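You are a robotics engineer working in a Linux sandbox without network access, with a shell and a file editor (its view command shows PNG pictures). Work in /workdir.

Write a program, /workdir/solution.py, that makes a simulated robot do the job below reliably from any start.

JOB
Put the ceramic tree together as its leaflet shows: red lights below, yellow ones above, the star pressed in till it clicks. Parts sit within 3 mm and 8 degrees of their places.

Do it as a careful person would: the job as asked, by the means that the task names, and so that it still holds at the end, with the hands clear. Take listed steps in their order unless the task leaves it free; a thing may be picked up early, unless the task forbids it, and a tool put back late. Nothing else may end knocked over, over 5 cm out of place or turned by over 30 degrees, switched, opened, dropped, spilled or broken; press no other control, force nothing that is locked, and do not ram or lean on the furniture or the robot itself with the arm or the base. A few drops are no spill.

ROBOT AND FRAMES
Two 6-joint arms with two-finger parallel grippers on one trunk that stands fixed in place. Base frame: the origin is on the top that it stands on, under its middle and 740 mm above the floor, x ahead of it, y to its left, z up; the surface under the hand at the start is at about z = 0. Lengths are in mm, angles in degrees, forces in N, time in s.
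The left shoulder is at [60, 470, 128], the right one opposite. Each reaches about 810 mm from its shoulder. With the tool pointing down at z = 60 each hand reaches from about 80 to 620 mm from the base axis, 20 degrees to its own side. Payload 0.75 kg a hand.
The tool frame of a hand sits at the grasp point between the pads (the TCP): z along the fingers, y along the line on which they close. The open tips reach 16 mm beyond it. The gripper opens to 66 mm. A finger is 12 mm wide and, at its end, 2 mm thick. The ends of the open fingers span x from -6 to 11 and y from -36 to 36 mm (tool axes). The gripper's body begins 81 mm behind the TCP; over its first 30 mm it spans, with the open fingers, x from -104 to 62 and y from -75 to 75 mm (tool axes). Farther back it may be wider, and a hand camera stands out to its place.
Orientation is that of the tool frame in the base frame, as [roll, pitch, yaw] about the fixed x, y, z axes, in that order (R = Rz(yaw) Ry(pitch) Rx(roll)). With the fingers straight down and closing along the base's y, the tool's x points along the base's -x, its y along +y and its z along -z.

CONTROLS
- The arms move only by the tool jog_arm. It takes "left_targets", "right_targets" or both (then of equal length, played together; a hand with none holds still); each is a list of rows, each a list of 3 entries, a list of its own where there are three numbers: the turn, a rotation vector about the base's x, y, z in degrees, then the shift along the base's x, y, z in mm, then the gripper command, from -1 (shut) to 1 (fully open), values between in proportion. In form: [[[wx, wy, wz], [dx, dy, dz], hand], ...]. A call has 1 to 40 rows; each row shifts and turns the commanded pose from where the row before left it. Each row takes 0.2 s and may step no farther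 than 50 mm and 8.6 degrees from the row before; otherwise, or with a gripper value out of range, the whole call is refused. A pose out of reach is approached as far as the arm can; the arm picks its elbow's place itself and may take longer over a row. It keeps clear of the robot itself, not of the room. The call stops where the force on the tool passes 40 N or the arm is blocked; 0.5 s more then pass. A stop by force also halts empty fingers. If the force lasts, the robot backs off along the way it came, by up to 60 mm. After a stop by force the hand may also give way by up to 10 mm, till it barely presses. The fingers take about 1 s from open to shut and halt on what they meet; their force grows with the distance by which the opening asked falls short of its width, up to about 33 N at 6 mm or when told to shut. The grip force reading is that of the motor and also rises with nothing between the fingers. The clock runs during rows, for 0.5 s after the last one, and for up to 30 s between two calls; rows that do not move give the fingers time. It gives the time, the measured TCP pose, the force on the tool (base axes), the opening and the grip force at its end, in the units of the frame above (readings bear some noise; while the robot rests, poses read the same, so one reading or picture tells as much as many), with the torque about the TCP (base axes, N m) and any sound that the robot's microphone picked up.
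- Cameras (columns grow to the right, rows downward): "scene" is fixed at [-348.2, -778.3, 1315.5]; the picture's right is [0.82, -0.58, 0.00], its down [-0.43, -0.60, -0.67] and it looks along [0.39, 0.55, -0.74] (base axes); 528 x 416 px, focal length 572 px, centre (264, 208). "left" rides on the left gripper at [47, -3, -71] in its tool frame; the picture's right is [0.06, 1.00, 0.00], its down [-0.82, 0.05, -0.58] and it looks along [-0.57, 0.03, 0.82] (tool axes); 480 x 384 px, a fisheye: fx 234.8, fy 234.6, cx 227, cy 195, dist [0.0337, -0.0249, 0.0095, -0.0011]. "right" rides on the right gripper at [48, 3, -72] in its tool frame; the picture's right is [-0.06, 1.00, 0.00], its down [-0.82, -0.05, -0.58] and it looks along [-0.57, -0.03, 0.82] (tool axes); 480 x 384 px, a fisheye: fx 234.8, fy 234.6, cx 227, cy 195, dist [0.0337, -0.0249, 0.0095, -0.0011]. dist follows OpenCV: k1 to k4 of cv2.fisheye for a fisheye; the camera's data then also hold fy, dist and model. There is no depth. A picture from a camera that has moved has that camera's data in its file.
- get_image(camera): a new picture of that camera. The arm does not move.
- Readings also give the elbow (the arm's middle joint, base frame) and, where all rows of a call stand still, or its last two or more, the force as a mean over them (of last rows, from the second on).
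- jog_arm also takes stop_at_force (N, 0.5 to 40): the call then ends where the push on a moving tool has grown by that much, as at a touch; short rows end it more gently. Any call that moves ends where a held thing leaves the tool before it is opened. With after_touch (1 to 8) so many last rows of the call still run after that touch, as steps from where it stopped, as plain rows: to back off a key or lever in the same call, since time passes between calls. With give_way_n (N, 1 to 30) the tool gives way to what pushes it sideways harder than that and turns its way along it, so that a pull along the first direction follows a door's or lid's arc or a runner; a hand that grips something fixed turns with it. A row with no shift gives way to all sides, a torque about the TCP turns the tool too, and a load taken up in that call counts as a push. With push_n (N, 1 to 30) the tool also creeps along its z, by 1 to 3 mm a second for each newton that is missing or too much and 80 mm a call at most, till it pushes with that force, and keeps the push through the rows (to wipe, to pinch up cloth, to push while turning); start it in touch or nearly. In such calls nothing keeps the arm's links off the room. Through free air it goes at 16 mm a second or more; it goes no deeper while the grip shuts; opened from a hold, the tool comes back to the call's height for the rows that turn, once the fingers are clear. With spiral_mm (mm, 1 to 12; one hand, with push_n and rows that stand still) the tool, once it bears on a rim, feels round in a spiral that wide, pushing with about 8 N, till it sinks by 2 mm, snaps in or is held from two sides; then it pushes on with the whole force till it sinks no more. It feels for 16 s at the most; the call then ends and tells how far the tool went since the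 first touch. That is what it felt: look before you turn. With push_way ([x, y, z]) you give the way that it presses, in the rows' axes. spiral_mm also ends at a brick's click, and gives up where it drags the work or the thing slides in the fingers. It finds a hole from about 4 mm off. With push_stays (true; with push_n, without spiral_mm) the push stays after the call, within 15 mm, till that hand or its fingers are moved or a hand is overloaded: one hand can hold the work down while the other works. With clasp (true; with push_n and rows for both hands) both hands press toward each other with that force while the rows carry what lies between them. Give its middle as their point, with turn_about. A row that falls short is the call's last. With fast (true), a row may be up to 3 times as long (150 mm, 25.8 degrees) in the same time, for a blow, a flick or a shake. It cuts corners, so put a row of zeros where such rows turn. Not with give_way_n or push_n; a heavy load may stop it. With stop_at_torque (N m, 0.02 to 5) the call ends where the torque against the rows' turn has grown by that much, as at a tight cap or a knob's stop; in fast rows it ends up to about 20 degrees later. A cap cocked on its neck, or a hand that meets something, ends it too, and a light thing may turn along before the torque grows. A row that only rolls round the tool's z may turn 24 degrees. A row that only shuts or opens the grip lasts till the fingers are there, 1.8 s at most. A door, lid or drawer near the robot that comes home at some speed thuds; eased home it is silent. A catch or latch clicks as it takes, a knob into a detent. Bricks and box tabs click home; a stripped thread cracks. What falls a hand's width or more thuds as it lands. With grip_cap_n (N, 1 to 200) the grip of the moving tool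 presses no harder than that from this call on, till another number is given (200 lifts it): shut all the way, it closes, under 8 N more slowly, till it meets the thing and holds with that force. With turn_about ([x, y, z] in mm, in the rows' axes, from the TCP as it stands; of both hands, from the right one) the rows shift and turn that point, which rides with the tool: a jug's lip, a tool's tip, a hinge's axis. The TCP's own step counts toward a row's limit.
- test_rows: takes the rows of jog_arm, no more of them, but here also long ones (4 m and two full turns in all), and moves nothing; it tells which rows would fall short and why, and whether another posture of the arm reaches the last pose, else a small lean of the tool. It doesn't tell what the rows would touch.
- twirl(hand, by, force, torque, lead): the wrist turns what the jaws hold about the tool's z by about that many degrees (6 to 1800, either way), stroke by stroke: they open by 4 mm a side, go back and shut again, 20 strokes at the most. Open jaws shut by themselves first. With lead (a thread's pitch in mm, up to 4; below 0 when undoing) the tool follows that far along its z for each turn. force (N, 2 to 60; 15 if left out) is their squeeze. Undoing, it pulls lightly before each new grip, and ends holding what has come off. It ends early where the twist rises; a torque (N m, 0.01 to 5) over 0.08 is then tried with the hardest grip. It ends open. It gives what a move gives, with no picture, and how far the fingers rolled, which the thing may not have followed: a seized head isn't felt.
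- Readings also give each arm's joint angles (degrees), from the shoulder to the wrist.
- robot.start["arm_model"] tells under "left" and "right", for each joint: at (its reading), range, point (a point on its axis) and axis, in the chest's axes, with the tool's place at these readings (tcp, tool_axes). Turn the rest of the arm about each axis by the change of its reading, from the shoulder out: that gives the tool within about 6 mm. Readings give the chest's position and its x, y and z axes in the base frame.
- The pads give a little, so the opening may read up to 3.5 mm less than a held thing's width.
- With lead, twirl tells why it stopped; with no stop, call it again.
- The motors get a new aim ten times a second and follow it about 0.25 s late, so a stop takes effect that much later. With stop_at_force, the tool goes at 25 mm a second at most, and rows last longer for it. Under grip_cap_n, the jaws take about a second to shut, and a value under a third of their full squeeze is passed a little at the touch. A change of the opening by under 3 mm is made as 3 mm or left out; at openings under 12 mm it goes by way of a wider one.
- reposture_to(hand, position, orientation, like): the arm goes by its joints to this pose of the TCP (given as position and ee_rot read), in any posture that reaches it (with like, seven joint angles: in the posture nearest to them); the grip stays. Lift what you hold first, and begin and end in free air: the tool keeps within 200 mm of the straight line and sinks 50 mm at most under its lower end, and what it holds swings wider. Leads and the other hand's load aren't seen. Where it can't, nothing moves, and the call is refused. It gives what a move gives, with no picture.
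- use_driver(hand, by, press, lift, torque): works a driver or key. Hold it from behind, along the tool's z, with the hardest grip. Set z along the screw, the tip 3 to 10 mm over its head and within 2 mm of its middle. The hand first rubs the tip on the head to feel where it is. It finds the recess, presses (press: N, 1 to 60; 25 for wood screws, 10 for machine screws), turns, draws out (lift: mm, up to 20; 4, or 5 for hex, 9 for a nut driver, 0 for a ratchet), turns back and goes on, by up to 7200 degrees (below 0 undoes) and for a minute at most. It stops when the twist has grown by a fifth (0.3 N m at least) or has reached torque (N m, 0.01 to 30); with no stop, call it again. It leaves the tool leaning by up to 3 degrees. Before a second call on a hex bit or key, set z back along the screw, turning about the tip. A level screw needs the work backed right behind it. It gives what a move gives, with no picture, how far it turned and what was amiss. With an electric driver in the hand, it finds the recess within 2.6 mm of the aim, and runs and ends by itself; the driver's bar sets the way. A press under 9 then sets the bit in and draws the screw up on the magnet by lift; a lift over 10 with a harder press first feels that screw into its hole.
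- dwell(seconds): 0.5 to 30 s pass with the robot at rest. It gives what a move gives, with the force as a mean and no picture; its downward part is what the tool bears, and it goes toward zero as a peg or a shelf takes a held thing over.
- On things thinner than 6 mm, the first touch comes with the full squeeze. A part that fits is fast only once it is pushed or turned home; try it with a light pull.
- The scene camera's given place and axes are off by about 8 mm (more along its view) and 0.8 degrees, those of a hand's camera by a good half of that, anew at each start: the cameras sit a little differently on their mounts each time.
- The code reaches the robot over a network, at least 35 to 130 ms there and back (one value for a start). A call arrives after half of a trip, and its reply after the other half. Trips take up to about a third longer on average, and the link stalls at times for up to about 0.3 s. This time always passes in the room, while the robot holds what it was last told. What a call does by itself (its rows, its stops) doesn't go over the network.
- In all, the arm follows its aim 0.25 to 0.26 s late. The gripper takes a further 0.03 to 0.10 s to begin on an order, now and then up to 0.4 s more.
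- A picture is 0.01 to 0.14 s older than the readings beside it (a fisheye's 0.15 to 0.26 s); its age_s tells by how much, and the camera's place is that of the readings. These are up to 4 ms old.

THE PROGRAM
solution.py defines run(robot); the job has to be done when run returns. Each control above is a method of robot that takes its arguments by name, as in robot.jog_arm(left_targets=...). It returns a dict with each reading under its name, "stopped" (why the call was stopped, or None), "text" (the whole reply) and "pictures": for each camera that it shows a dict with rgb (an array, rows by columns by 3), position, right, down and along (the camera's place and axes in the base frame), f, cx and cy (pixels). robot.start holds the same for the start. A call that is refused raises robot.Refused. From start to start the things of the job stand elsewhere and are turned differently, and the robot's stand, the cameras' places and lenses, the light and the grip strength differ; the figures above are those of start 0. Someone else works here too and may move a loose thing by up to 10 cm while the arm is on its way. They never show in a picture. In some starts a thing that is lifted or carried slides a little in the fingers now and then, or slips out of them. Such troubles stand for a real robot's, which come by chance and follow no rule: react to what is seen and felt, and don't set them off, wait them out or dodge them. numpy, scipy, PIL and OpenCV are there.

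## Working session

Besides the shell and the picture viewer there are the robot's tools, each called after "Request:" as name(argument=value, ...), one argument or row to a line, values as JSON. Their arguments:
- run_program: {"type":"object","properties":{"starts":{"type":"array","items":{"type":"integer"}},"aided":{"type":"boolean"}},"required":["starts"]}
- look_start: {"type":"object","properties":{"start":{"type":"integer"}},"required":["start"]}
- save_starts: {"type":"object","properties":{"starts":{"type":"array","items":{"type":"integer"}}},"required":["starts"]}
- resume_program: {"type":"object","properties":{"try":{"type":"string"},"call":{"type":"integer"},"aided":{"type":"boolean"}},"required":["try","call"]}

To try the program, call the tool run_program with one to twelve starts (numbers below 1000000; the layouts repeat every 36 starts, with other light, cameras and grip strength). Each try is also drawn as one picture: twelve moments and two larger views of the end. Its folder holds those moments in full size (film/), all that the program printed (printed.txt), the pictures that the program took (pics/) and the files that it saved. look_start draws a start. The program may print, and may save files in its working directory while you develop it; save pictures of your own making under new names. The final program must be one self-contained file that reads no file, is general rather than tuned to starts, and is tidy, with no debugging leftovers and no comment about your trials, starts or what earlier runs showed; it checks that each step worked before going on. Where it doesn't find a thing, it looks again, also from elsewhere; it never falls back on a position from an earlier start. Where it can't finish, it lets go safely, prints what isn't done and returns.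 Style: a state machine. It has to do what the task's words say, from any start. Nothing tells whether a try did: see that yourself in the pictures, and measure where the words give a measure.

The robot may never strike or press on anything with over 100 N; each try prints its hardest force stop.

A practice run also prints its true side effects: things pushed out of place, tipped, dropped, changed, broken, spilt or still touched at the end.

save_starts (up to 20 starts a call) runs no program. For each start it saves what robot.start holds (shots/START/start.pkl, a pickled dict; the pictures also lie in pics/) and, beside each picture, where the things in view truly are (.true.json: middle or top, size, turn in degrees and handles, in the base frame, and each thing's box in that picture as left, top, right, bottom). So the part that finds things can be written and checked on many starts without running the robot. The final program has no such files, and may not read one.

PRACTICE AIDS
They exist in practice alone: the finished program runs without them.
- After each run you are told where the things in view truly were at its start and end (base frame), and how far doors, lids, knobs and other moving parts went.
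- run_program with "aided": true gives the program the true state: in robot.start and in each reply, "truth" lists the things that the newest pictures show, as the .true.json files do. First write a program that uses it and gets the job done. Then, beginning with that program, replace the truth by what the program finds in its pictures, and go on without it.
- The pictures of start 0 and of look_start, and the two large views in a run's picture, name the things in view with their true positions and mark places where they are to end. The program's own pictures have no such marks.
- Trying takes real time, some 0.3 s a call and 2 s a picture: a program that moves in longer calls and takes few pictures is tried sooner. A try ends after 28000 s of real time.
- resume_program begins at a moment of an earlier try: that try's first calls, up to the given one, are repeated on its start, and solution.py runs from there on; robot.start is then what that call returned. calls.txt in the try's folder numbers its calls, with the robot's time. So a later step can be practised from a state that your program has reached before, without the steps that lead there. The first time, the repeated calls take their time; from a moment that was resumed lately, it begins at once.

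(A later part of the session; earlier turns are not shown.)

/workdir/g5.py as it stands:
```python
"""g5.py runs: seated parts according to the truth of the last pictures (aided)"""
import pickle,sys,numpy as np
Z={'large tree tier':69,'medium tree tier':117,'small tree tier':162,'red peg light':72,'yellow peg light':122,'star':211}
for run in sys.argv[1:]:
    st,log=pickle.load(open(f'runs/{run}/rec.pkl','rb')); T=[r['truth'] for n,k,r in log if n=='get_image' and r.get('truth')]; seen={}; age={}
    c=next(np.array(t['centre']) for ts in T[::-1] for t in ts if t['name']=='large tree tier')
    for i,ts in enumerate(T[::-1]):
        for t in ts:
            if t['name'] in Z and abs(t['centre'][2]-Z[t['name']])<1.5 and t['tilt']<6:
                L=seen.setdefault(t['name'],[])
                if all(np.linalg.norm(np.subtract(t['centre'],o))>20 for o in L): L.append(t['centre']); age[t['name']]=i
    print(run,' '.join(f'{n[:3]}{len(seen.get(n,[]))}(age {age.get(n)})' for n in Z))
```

Request:
run_program(
  starts=[126,127,128,129,130,131,132,133,134],
  aided=true,
)

```text
start 126: the program ran to its end; ended at 849 s after 504 calls; force stops 0; side effects: none; picture: runs/036_start126/film.png
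truly, at the start (base frame, mm): tree base middle [245.0, 282.0, 26.0], turned 126.0 degrees; large tree tier middle [244.0, 608.0, 33.0], turned -82.0 degrees; red peg light middle [186.0, 60.0, 19.0], turned -132.0 degrees; red peg light middle [423.0, 332.0, 19.0], turned -68.0 degrees; red peg light middle [499.0, 4.0, 19.0], turned 53.0 degrees; medium tree tier middle [453.0, 132.0, 31.0], turned 13.0 degrees; yellow peg light middle [379.0, 407.0, 19.0], turned -151.0 degrees; yellow peg light middle [390.0, -20.0, 19.0], turned 102.0 degrees; yellow peg light middle [374.0, 273.0, 19.0], turned -178.0 degrees; small tree tier middle [475.0, 417.0, 30.0], turned -76.0 degrees; star middle [170.0, 134.0, 6.0], turned -95.0 degrees; clock back middle [365.0, -430.0, 28.0], turned -90.0 degrees; clock dial middle [445.0, -665.0, 7.0], turned -115.0 degrees; clock leaflet middle [674.0, -460.0, 133.0], turned -90.0 degrees; short teal ray middle [426.0, -180.0, 14.0], turned 90.0 degrees; short teal ray middle [332.0, -180.0, 14.0], turned 88.0 degrees
truly, at the end (base frame, mm): large tree tier middle [245.0, 282.0, 69.0], turned 125.0 degrees; red peg light middle [290.0, 218.0, 72.0], turned 82.0 degrees; red peg light middle [180.0, 237.0, 72.0], turned -136.0 degrees; red peg light middle [309.0, 328.0, 72.0], turned -153.0 degrees; medium tree tier middle [245.0, 282.0, 117.0], turned 34.0 degrees; yellow peg light middle [296.0, 272.0, 122.0], turned 71.0 degrees; yellow peg light middle [234.0, 230.0, 122.0], turned -144.0 degrees; small tree tier middle [244.0, 282.0, 162.0], turned -146.0 degrees; star middle [244.0, 282.0, 211.0], turned 124.0 degrees; clock back middle [365.0, -430.0, 28.0], turned -90.0 degrees; clock dial middle [445.0, -665.0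, 7.0], turned -115.0 degrees; short teal ray middle [332.0, -180.0, 14.0], turned 88.0 degrees; long brown ray middle [285.0, -166.0, 14.0], turned 88.0 degrees; clock leaflet middle [674.0, -460.0, 133.0], turned -90.0 degrees
star: it has swung in the fingers
The tree is put together.

start 127: the program ran to its end; ended at 1099 s after 653 calls; force stops 0; side effects: none; picture: runs/036_start127/film.png
truly, at the start (base frame, mm): tree base middle [439.0, 193.0, 26.0], turned 4.0 degrees; large tree tier middle [358.0, 445.0, 33.0], turned 122.0 degrees; red peg light middle [494.0, -234.0, 19.0], turned -62.0 degrees; red peg light middle [83.0, 62.0, 19.0], turned -66.0 degrees; red peg light middle [176.0, -141.0, 19.0], turned -121.0 degrees; red peg light middle [333.0, -276.0, 19.0], turned -24.0 degrees; medium tree tier middle [428.0, -24.0, 31.0], turned -90.0 degrees; yellow peg light middle [154.0, 0.0, 19.0], turned -108.0 degrees; yellow peg light middle [184.0, -182.0, 19.0], turned -131.0 degrees; yellow peg light middle [451.0, -169.0, 19.0], turned 150.0 degrees; yellow peg light middle [550.0, -30.0, 19.0], turned -75.0 degrees; small tree tier middle [232.0, 226.0, 30.0], turned -93.0 degrees; star middle [283.0, 42.0, 6.0], turned 150.0 degrees; peg block middle [285.0, -111.0, 8.0], turned -89.0 degrees; long brown ray middle [379.0, -366.0, 14.0], turned 90.0 degrees; long brown ray middle [285.0, -366.0, 14.0], turned 88.0 degrees
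truly, at the end (base frame, mm): tree base middle [439.0, 193.0, 26.0], turned 4.0 degrees; large tree tier middle [439.0, 194.0, 69.0], turned 94.0 degrees; red peg light middle [360.0, 188.0, 72.0], turned -59.0 degrees; red peg light middle [517.0, 200.0, 72.0], turned 79.0 degrees; red peg light middle [433.0, 273.0, 72.0], turned -123.0 degrees; red peg light middle [444.0, 115.0, 72.0], turned 56.0 degrees; medium tree tier middle [438.0, 194.0, 117.0], turned 5.0 degrees; yellow peg light middle [479.0, 160.0, 122.0], turned 115.0 degrees; yellow peg light middle [398.0, 228.0, 122.0], turned -81.0 degrees; yellow peg light middle [472.0, 235.0, 122.0], turned -138.0 degrees; yellow peg light middle [404.0, 154.0, 122.0], turned 15.0 degrees; small tree tier middle [438.0, 194.0, 162.0], turned -175.0 degrees; star middle [438.0, 194.0, 211.0], turned 95.0 degrees; short teal ray middle [332.0, -380.0, 14.0], turned 88.0 degrees; long brown ray middle [285.0, -366.0, 14.0], turned 88.0 degrees; clock back middle [365.0, -630.0, 28.0], turned -90.0 degrees
red light: the stem missed the socket
yellow light: the stem missed the socket
The tree is put together.

start 128: the program ran to its end; ended at 1122 s after 609 calls; force stops 0; side effects: none; picture: runs/036_start128/film.png
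truly, at the start (base frame, mm): tree base middle [296.0, 383.0, 26.0], turned 105.0 degrees; large tree tier middle [183.0, 657.0, 33.0], turned 33.0 degrees; red peg light middle [411.0, 324.0, 19.0], turned 115.0 degrees; red peg light middle [111.0, 252.0, 19.0], turned 35.0 degrees; red peg light middle [186.0, 394.0, 19.0], turned 44.0 degrees; red peg light middle [275.0, -43.0, 19.0], turned -106.0 degrees; medium tree tier middle [404.0, 159.0, 31.0], turned -20.0 degrees; yellow peg light middle [468.0, 440.0, 19.0], turned -50.0 degrees; yellow peg light middle [202.0, 255.0, 19.0], turned 52.0 degrees; yellow peg light middle [384.0, 38.0, 19.0], turned 15.0 degrees; small tree tier middle [433.0, 528.0, 30.0], turned -72.0 degrees; star middle [319.0, -17.0, 6.0], turned 126.0 degrees; clock back middle [315.0, -380.0, 28.0], turned -90.0 degrees; clock dial middle [395.0, -615.0, 7.0], turned -115.0 degrees; clock leaflet middle [624.0, -410.0, 133.0], turned -90.0 degrees; tree leaflet middle [624.0, 330.0, 133.0], turned -90.0 degrees
truly, at the end (base frame, mm): large tree tier middle [296.0, 382.0, 69.0], turned -75.0 degrees; red peg light middle [276.0, 459.0, 72.0], turned 53.0 degrees; red peg light middle [219.0, 362.0, 72.0], turned -101.0 degrees; red peg light middle [372.0, 402.0, 72.0], turned -119.0 degrees; medium tree tier middle [297.0, 382.0, 117.0], turned 15.0 degrees; yellow peg light middle [323.0, 427.0, 122.0], turned 140.0 degrees; yellow peg light middle [270.0, 335.0, 122.0], turned -83.0 degrees; yellow peg light middle [251.0, 408.0, 122.0], turned 52.0 degrees; small tree tier middle [297.0, 381.0, 162.0], turned 14.0 degrees; star middle [297.0, 381.0, 211.0], turned 104.0 degrees; clock back middle [315.0, -380.0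, 28.0], turned -90.0 degrees; clock dial middle [395.0, -615.0, 7.0], turned -115.0 degrees; clock leaflet middle [624.0, -410.0, 133.0], turned -90.0 degrees; tree leaflet middle [624.0, 330.0, 133.0], turned -90.0 degrees
The tree is put together.

start 129: the program ran to its end; ended at 874 s after 516 calls; force stops 0; side effects: none; picture: runs/036_start129/film.png
truly, at the start (base frame, mm): tree base middle [176.0, 136.0, 26.0], turned -47.0 degrees; large tree tier middle [289.0, 369.0, 33.0], turned -103.0 degrees; red peg light middle [371.0, 193.0, 19.0], turned -44.0 degrees; red peg light middle [314.0, 149.0, 19.0], turned 172.0 degrees; red peg light middle [426.0, 158.0, 19.0], turned -170.0 degrees; red peg light middle [432.0, -171.0, 19.0], turned 169.0 degrees; medium tree tier middle [429.0, 7.0, 31.0], turned 3.0 degrees; yellow peg light middle [326.0, 100.0, 19.0], turned -154.0 degrees; yellow peg light middle [363.0, -126.0, 19.0], turned 98.0 degrees; yellow peg light middle [202.0, -228.0, 19.0], turned 49.0 degrees; yellow peg light middle [475.0, 133.0, 19.0], turned -60.0 degrees; small tree tier middle [496.0, 251.0, 30.0], turned 126.0 degrees; star middle [214.0, -84.0, 6.0], turned -85.0 degrees; peg block middle [290.0, -75.0, 8.0], turned -90.0 degrees; long brown ray middle [379.0, -316.0, 14.0], turned 90.0 degrees; long brown ray middle [286.0, -316.0, 14.0], turned 88.0 degrees
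truly, at the end (base frame, mm): large tree tier middle [176.0, 136.0, 69.0], turned 133.0 degrees; red peg light middle [234.0, 189.0, 72.0], turned -178.0 degrees; red peg light middle [230.0, 78.0, 72.0], turned -42.0 degrees; red peg light middle [118.0, 82.0, 72.0], turned -145.0 degrees; medium tree tier middle [176.0, 135.0, 117.0], turned -137.0 degrees; yellow peg light middle [123.0, 137.0, 122.0], turned 40.0 degrees; yellow peg light middle [178.0, 188.0, 122.0], turned 97.0 degrees; yellow peg light middle [174.0, 82.0, 122.0], turned 139.0 degrees; yellow peg light middle [229.0, 133.0, 122.0], turned 62.0 degrees; small tree tier middle [176.0, 134.0, 162.0], turned 133.0 degrees; star middle [176.0, 134.0, 211.0], turned -138.0 degrees; clock back middle [366.0, -580.0, 28.0], turned -90.0 degrees; short teal ray middle [332.0, -330.0, 14.0], turned 88.0 degrees; long brown ray middle [286.0, -316.0, 14.0], turned 88.0 degrees; long brown ray middle [379.0, -316.0, 14.0], turned 90.0 degrees; short teal ray middle [426.0, -330.0, 14.0], turned 90.0 degrees
The tree is put together.

start 130: the program ran to its end; ended at 1237 s after 673 calls; force stops 0; side effects: none; picture: runs/036_start130/film.png
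truly, at the start (base frame, mm): tree base middle [262.0, 144.0, 26.0], turned 84.0 degrees; large tree tier middle [269.0, 416.0, 33.0], turned 118.0 degrees; red peg light middle [143.0, 169.0, 19.0], turned -136.0 degrees; red peg light middle [219.0, 257.0, 19.0], turned 100.0 degrees; red peg light middle [272.0, 41.0, 19.0], turned 145.0 degrees; red peg light middle [172.0, 25.0, 19.0], turned -81.0 degrees; medium tree tier middle [369.0, -161.0, 31.0], turned -25.0 degrees; yellow peg light middle [11.0, -170.0, 19.0], turned -55.0 degrees; yellow peg light middle [218.0, -123.0, 25.0], turned 85.0 degrees; yellow peg light middle [141.0, 94.0, 19.0], turned -144.0 degrees; yellow peg light middle [236.0, -267.0, 19.0], turned 101.0 degrees; small tree tier middle [393.0, 146.0, 30.0], turned -78.0 degrees; star middle [336.0, -37.0, 6.0], turned 91.0 degrees; peg block middle [199.0, -131.0, 8.0], turned -90.0 degrees; tree leaflet middle [574.0, 80.0, 133.0], turned -90.0 degrees; long brown ray middle [279.0, -366.0, 14.0], turned 90.0 degrees
truly, at the end (base frame, mm): tree base middle [262.0, 144.0, 26.0], turned 84.0 degrees; large tree tier middle [262.0, 143.0, 69.0], turned 174.0 degrees; red peg light middle [340.0, 135.0, 72.0], turned -138.0 degrees; red peg light middle [183.0, 151.0, 72.0], turned -28.0 degrees; red peg light middle [254.0, 65.0, 72.0], turned -102.0 degrees; medium tree tier middle [262.0, 144.0, 117.0], turned 83.0 degrees; yellow peg light middle [303.0, 176.0, 122.0], turned -62.0 degrees; yellow peg light middle [229.0, 185.0, 122.0], turned 147.0 degrees; yellow peg light middle [220.0, 111.0, 122.0], turned -121.0 degrees; yellow peg light middle [295.0, 102.0, 122.0], turned 143.0 degrees; small tree tier middle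 [262.0, 143.0, 162.0], turned 83.0 degrees; star middle [262.0, 143.0, 211.0], turned 173.0 degrees; short teal ray middle [326.0, -380.0, 14.0], turned 90.0 degrees; long brown ray middle [279.0, -366.0, 14.0], turned 90.0 degrees; short teal ray middle [232.0, -380.0, 14.0], turned 88.0 degrees; clock back middle [265.0, -630.0, 28.0], turned -90.0 degrees
The tree is put together.

start 131: the program ran to its end; ended at 970 s after 563 calls; force stops 0; side effects: none; picture: runs/036_start131/film.png
truly, at the start (base frame, mm): tree base middle [351.0, 133.0, 26.0], turned -78.0 degrees; large tree tier middle [272.0, 329.0, 33.0], turned 176.0 degrees; red peg light middle [482.0, 116.0, 19.0], turned -131.0 degrees; red peg light middle [129.0, -225.0, 19.0], turned 84.0 degrees; red peg light middle [213.0, 186.0, 19.0], turned -27.0 degrees; red peg light middle [361.0, -2.0, 19.0], turned -97.0 degrees; medium tree tier middle [471.0, -90.0, 31.0], turned 34.0 degrees; yellow peg light middle [498.0, -250.0, 19.0], turned -47.0 degrees; yellow peg light middle [489.0, 154.0, 19.0], turned 79.0 degrees; yellow peg light middle [93.0, -39.0, 19.0], turned -120.0 degrees; yellow peg light middle [146.0, 91.0, 19.0], turned -20.0 degrees; small tree tier middle [489.0, 282.0, 30.0], turned -126.0 degrees; star middle [223.0, 115.0, 6.0], turned 132.0 degrees; peg block middle [290.0, -125.0, 8.0], turned -90.0 degrees; long brown ray middle [379.0, -366.0, 14.0], turned 90.0 degrees; long brown ray middle [285.0, -366.0, 14.0], turned 88.0 degrees
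truly, at the end (base frame, mm): tree base middle [351.0, 133.0, 26.0], turned -78.0 degrees; large tree tier middle [351.0, 134.0, 69.0], turned 102.0 degrees; red peg light middle [428.0, 150.0, 72.0], turned 145.0 degrees; red peg light middle [366.0, 56.0, 72.0], turned 67.0 degrees; red peg light middle [334.0, 211.0, 72.0], turned 96.0 degrees; red peg light middle [273.0, 118.0, 72.0], turned -31.0 degrees; medium tree tier middle [351.0, 134.0, 117.0], turned 12.0 degrees; yellow peg light middle [322.0, 90.0, 122.0], turned 31.0 degrees; yellow peg light middle [306.0, 163.0, 122.0], turned 40.0 degrees; yellow peg light middle [379.0, 178.0, 122.0], turned -97.0 degrees; small tree tier middle [350.0, 134.0, 162.0], turned -168.0 degrees; star middle [350.0, 134.0, 211.0], turned -168.0 degrees; short teal ray middle [332.0, -380.0, 14.0], turned 88.0 degrees; long brown ray middle [285.0, -366.0, 14.0], turned 88.0 degrees; long brown ray middle [379.0, -366.0, 14.0], turned 90.0 degrees; clock back middle [365.0, -630.0, 28.0], turned -90.0 degrees
The tree is put together.

start 132: the program ran to its end; ended at 971 s after 598 calls; force stops 0; side effects: none; picture: runs/036_start132/film.png
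truly, at the start (base frame, mm): tree base middle [313.0, 174.0, 26.0], turned -114.0 degrees; large tree tier middle [372.0, 428.0, 33.0], turned 21.0 degrees; red peg light middle [433.0, 89.0, 19.0], turned -2.0 degrees; red peg light middle [155.0, 86.0, 19.0], turned -177.0 degrees; red peg light middle [390.0, -168.0, 19.0], turned -79.0 degrees; red peg light middle [387.0, -234.0, 19.0], turned 51.0 degrees; medium tree tier middle [455.0, -42.0, 31.0], turned -33.0 degrees; yellow peg light middle [497.0, 129.0, 19.0], turned -5.0 degrees; yellow peg light middle [162.0, 6.0, 19.0], turned -131.0 degrees; yellow peg light middle [103.0, -91.0, 19.0], turned 26.0 degrees; yellow peg light middle [185.0, 64.0, 19.0], turned 60.0 degrees; small tree tier middle [489.0, 233.0, 30.0], turned 24.0 degrees; star middle [108.0, 23.0, 6.0], turned -18.0 degrees; peg block middle [290.0, -125.0, 8.0], turned -90.0 degrees; long brown ray middle [379.0, -366.0, 14.0], turned 90.0 degrees; tree leaflet middle [674.0, 80.0, 133.0], turned -90.0 degrees
truly, at the end (base frame, mm): tree base middle [313.0, 174.0, 26.0], turned -114.0 degrees; large tree tier middle [313.0, 174.0, 69.0], turned -24.0 degrees; red peg light middle [280.0, 102.0, 72.0], turned -161.0 degrees; red peg light middle [241.0, 207.0, 72.0], turned -176.0 degrees; red peg light middle [384.0, 142.0, 72.0], turned -177.0 degrees; red peg light middle [345.0, 246.0, 72.0], turned 68.0 degrees; medium tree tier middle [313.0, 175.0, 117.0], turned 66.0 degrees; yellow peg light middle [331.0, 126.0, 122.0], turned 97.0 degrees; yellow peg light middle [294.0, 225.0, 122.0], turned -7.0 degrees; yellow peg light middle [362.0, 194.0, 122.0], turned 32.0 degrees; yellow peg light middle [263.0,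 156.0, 122.0], turned 18.0 degrees; small tree tier middle [313.0, 176.0, 162.0], turned -24.0 degrees; star middle [313.0, 176.0, 211.0], turned 63.0 degrees; short teal ray middle [332.0, -380.0, 14.0], turned 88.0 degrees; long brown ray middle [285.0, -366.0, 14.0], turned 88.0 degrees; long brown ray middle [379.0, -366.0, 14.0], turned 90.0 degrees
red light: the stem missed the socket
The tree is put together.

start 133: the program ran to its end; ended at 858 s after 518 calls; force stops 0; side effects: none; picture: runs/036_start133/film.png
truly, at the start (base frame, mm): tree base middle [262.0, 217.0, 26.0], turned -100.0 degrees; large tree tier middle [307.0, 564.0, 33.0], turned 97.0 degrees; red peg light middle [189.0, 388.0, 19.0], turned -90.0 degrees; red peg light middle [335.0, 19.0, 19.0], turned -21.0 degrees; red peg light middle [318.0, -52.0, 19.0], turned 114.0 degrees; red peg light middle [407.0, -7.0, 19.0], turned 124.0 degrees; medium tree tier middle [433.0, 101.0, 31.0], turned 101.0 degrees; yellow peg light middle [303.0, 77.0, 19.0], turned -78.0 degrees; yellow peg light middle [101.0, -48.0, 19.0], turned 44.0 degrees; yellow peg light middle [370.0, 239.0, 19.0], turned 22.0 degrees; yellow peg light middle [261.0, -102.0, 19.0], turned 167.0 degrees; small tree tier middle [453.0, 347.0, 30.0], turned 174.0 degrees; star middle [128.0, -132.0, 6.0], turned 141.0 degrees; peg block middle [240.0, 25.0, 8.0], turned -90.0 degrees; long brown ray middle [329.0, -216.0, 14.0], turned 90.0 degrees; long brown ray middle [236.0, -216.0, 14.0], turned 88.0 degrees
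truly, at the end (base frame, mm): large tree tier middle [262.0, 216.0, 69.0], turned 80.0 degrees; red peg light middle [185.0, 230.0, 72.0], turned -71.0 degrees; red peg light middle [339.0, 202.0, 72.0], turned 123.0 degrees; red peg light middle [247.0, 139.0, 72.0], turned 33.0 degrees; red peg light middle [276.0, 294.0, 72.0], turned 25.0 degrees; medium tree tier middle [262.0, 215.0, 117.0], turned 170.0 degrees; yellow peg light middle [305.0, 245.0, 122.0], turned -45.0 degrees; yellow peg light middle [232.0, 259.0, 122.0], turned -177.0 degrees; yellow peg light middle [292.0, 171.0, 122.0], turned -17.0 degrees; yellow peg light middle [218.0, 185.0, 122.0], turned -66.0 degrees; small tree tier middle [262.0, 215.0, 162.0], turned 170.0 degrees; star middle [262.0, 215.0, 211.0], turned 79.0 degrees; clock back middle [315.0, -480.0, 28.0], turned -90.0 degrees; clock dial middle [395.0, -715.0, 7.0], turned -115.0 degrees; clock leaflet middle [624.0, -510.0, 133.0], turned -90.0 degrees; short teal ray middle [282.0, -230.0, 14.0], turned 88.0 degrees
The tree is put together.

start 134: the program ran to its end; ended at 1011 s after 569 calls; force stops 0; side effects: none; picture: runs/036_start134/film.png
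truly, at the start (base frame, mm): tree base middle [346.0, 71.0, 26.0], turned -86.0 degrees; large tree tier middle [266.0, 359.0, 33.0], turned -14.0 degrees; red peg light middle [209.0, -66.0, 19.0], turned 126.0 degrees; red peg light middle [191.0, 163.0, 19.0], turned 6.0 degrees; red peg light middle [199.0, 11.0, 19.0], turned -1.0 degrees; red peg light middle [268.0, -258.0, 19.0], turned -75.0 degrees; medium tree tier middle [440.0, -146.0, 31.0], turned -162.0 degrees; yellow peg light middle [384.0, 191.0, 19.0], turned 88.0 degrees; yellow peg light middle [435.0, 172.0, 19.0], turned -179.0 degrees; yellow peg light middle [265.0, 187.0, 19.0], turned 160.0 degrees; yellow peg light middle [497.0, 111.0, 19.0], turned -159.0 degrees; small tree tier middle [459.0, 268.0, 30.0], turned -154.0 degrees; star middle [136.0, 58.0, 6.0], turned 71.0 degrees; peg block middle [290.0, -125.0, 8.0], turned -90.0 degrees; tree leaflet middle [669.0, 27.0, 133.0], turned -89.0 degrees; long brown ray middle [379.0, -366.0, 14.0], turned 90.0 degrees
truly, at the end (base frame, mm): tree base middle [346.0, 71.0, 26.0], turned -86.0 degrees; large tree tier middle [345.0, 72.0, 69.0], turned -176.0 degrees; red peg light middle [266.0, 66.0, 72.0], turned 161.0 degrees; red peg light middle [340.0, 151.0, 72.0], turned -93.0 degrees; red peg light middle [424.0, 77.0, 72.0], turned -115.0 degrees; red peg light middle [351.0, -7.0, 72.0], turned -74.0 degrees; medium tree tier middle [345.0, 72.0, 117.0], turned 4.0 degrees; yellow peg light middle [379.0, 112.0, 122.0], turned 35.0 degrees; yellow peg light middle [385.0, 37.0, 122.0], turned 13.0 degrees; yellow peg light middle [304.0, 107.0, 122.0], turned -160.0 degrees; yellow peg light middle [310.0, 32.0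, 122.0], turned -30.0 degrees; small tree tier middle [344.0, 72.0, 162.0], turned -176.0 degrees; star middle [344.0, 72.0, 211.0], turned 93.0 degrees; short teal ray middle [332.0, -380.0, 14.0], turned 88.0 degrees; long brown ray middle [286.0, -366.0, 14.0], turned 88.0 degrees; long brown ray middle [379.0, -366.0, 14.0], turned 90.0 degrees
large tier: it has swung in the fingers
yellow light: the stem missed the socket
The tree is put together.
```

```bash
cd /workdir && ls && wc -l src/*.py && ls runs | tail -15 && export OMP_NUM_THREADS=1 OPENBLAS_NUM_THREADS=1 && python3 g5.py $(ls runs | grep ^036) && grep -n NOTES src/*.py && cat mk.sh
```

```text
__pycache__
a1.py
a2.py
a3.py
a4.py
a5.py
a6.py
a7.py
a8.py
a9.py
b1.py
b2.py
b3.py
b4.py
b5.py
ba1.py
ba2.py
c1.py
c2.py
c3.py
cache.py
cal1.py
cal2.py
cal3.py
chain.py
d1.py
d10.py
d2.py
d3.py
d4.py
d5.py
d6.py
d7.py
d8.py
d9.py
data.py
dev.py
e1.py
e2.py
e3.py
e4.py
e5.py
e6.py
e7.py
e8.py
e9.py
ed.py
f1.py
f2.py
f3.py
f4.py
f5.py
f6.py
f7.py
fake1.py
fing1.py
g1.py
g2.py
g3.py
g4.py
g5.py
geo1.py
geo2.py
geo3.py
kin.py
lib0.py
lib1.py
m1.py
m2.py
m3.py
m4.py
m5.py
m6.py
mk.sh
montage.py
off.py
p1.py
p2.py
p3.py
p4.py
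pics
plan36.py
plot.py
r1.py
r2.py
r3.py
r4.py
r5.py
r6.py
r7.py
r8.py
r9.py
rec.py
replay.py
runs
shots
sm.sh
solution.py
src
src_v1
src_v2
src_v3
src_v4
src_v5
src_v6
start0
summ.py
t1.py
t2.py
t3.py
t4.py
tl.py
tmp
tools_view.py
tr.sh
vis0.py
x1.py
x2.py
x3.py
x4.py
x5.py
   200 src/a_geometry.py
   155 src/b_shapes.py
   204 src/c_vision.py
   304 src/d_finding.py
   224 src/e_arm.py
   144 src/f_room.py
   241 src/g_planner.py
   563 src/h_job.py
  2035 total
035_start120
035_start121
035_start122
035_start123
035_start124
035_start125
036_start126
036_start127
036_start128
036_start129
036_start130
036_start131
036_start132
036_start133
036_start134
036_start126 lar1(age 0) med1(age 0) sma1(age 0) red4(age 0) yel4(age 2) sta1(age 0)
036_start127 lar1(age 0) med1(age 0) sma1(age 0) red4(age 2) yel4(age 0) sta1(age 0)
036_start128 lar1(age 0) med1(age 0) sma1(age 0) red4(age 1) yel4(age 1) sta1(age 0)
036_start129 lar1(age 0) med1(age 0) sma1(age 0) red4(age 2) yel4(age 0) sta1(age 0)
036_start130 lar1(age 0) med1(age 0) sma1(age 0) red4(age 1) yel4(age 0) sta1(age 0)
036_start131 lar1(age 0) med1(age 0) sma1(age 0) red4(age 0) yel4(age 0) sta1(age 0)
036_start132 lar1(age 0) med1(age 0) sma1(age 0) red4(age 0) yel4(age 0) sta1(age 0)
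036_start133 lar1(age 0) med1(age 0) sma1(age 0) red4(age 0) yel4(age 2) sta1(age 0)
036_start134 lar2(age 113) med1(age 0) sma1(age 0) red4(age 0) yel4(age 0) sta1(age 0)
src/g_planner.py:240:        NOTES.extend([f'[risk {best.risk:.0f}]'] * int(best.risk > 12))
src/h_job.py:199:            NOTES.append(f'[above {above:.1f}]')
src/h_job.py:225:            NOTES.append(f'[in {(mouth - carry(arm.tool, part.in_hand[:3, 3]))[2]:.1f} {moved if moved is None else moved[2].round(1)}]')
src/h_job.py:232:                NOTES.append(f'[farther {farther:.1f}]')
src/h_job.py:236:        NOTES.append(f'[slope {length(sight[:2]) / -sight[2]:.1f} range {(mouth - carry(tool, tip))[:2] @ unit(sight[:2]):.1f} seen {(mouth + moved - carry(arm.tool, part.in_hand[:3, 3]))[:2] @ unit(sight[:2]):.1f}]')
src/h_job.py:245:            NOTES.append(f'[share {colour_share(view, part.shape, part.pose):.2f}]')
src/h_job.py:252:            NOTES.append(f'[gap {twist(inverse(self.nearest_seat(part.pose)) @ part.pose).round(1)}]')
src/h_job.py:272:        NOTES.append(f'[star fit {fit and (fit.pose - star.pose)[:3, 3].round(1)} cost {costs[arm].min():.1f}]')
src/h_job.py:281:                    NOTES.append(f'{depth}:{(carry(arm.tool, FINGERTIPS) - carry(tool, FINGERTIPS))[2]:.1f}/{self.robot.log[-1][2][arm.side + "_wrist_force"][2]:.0f}')
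#!/bin/bash
# mk.sh [extra.py]: development build
cd /workdir; cat src/[a-h]_*.py rec.py $1 > solution.py; python3 -m py_compile solution.py
```

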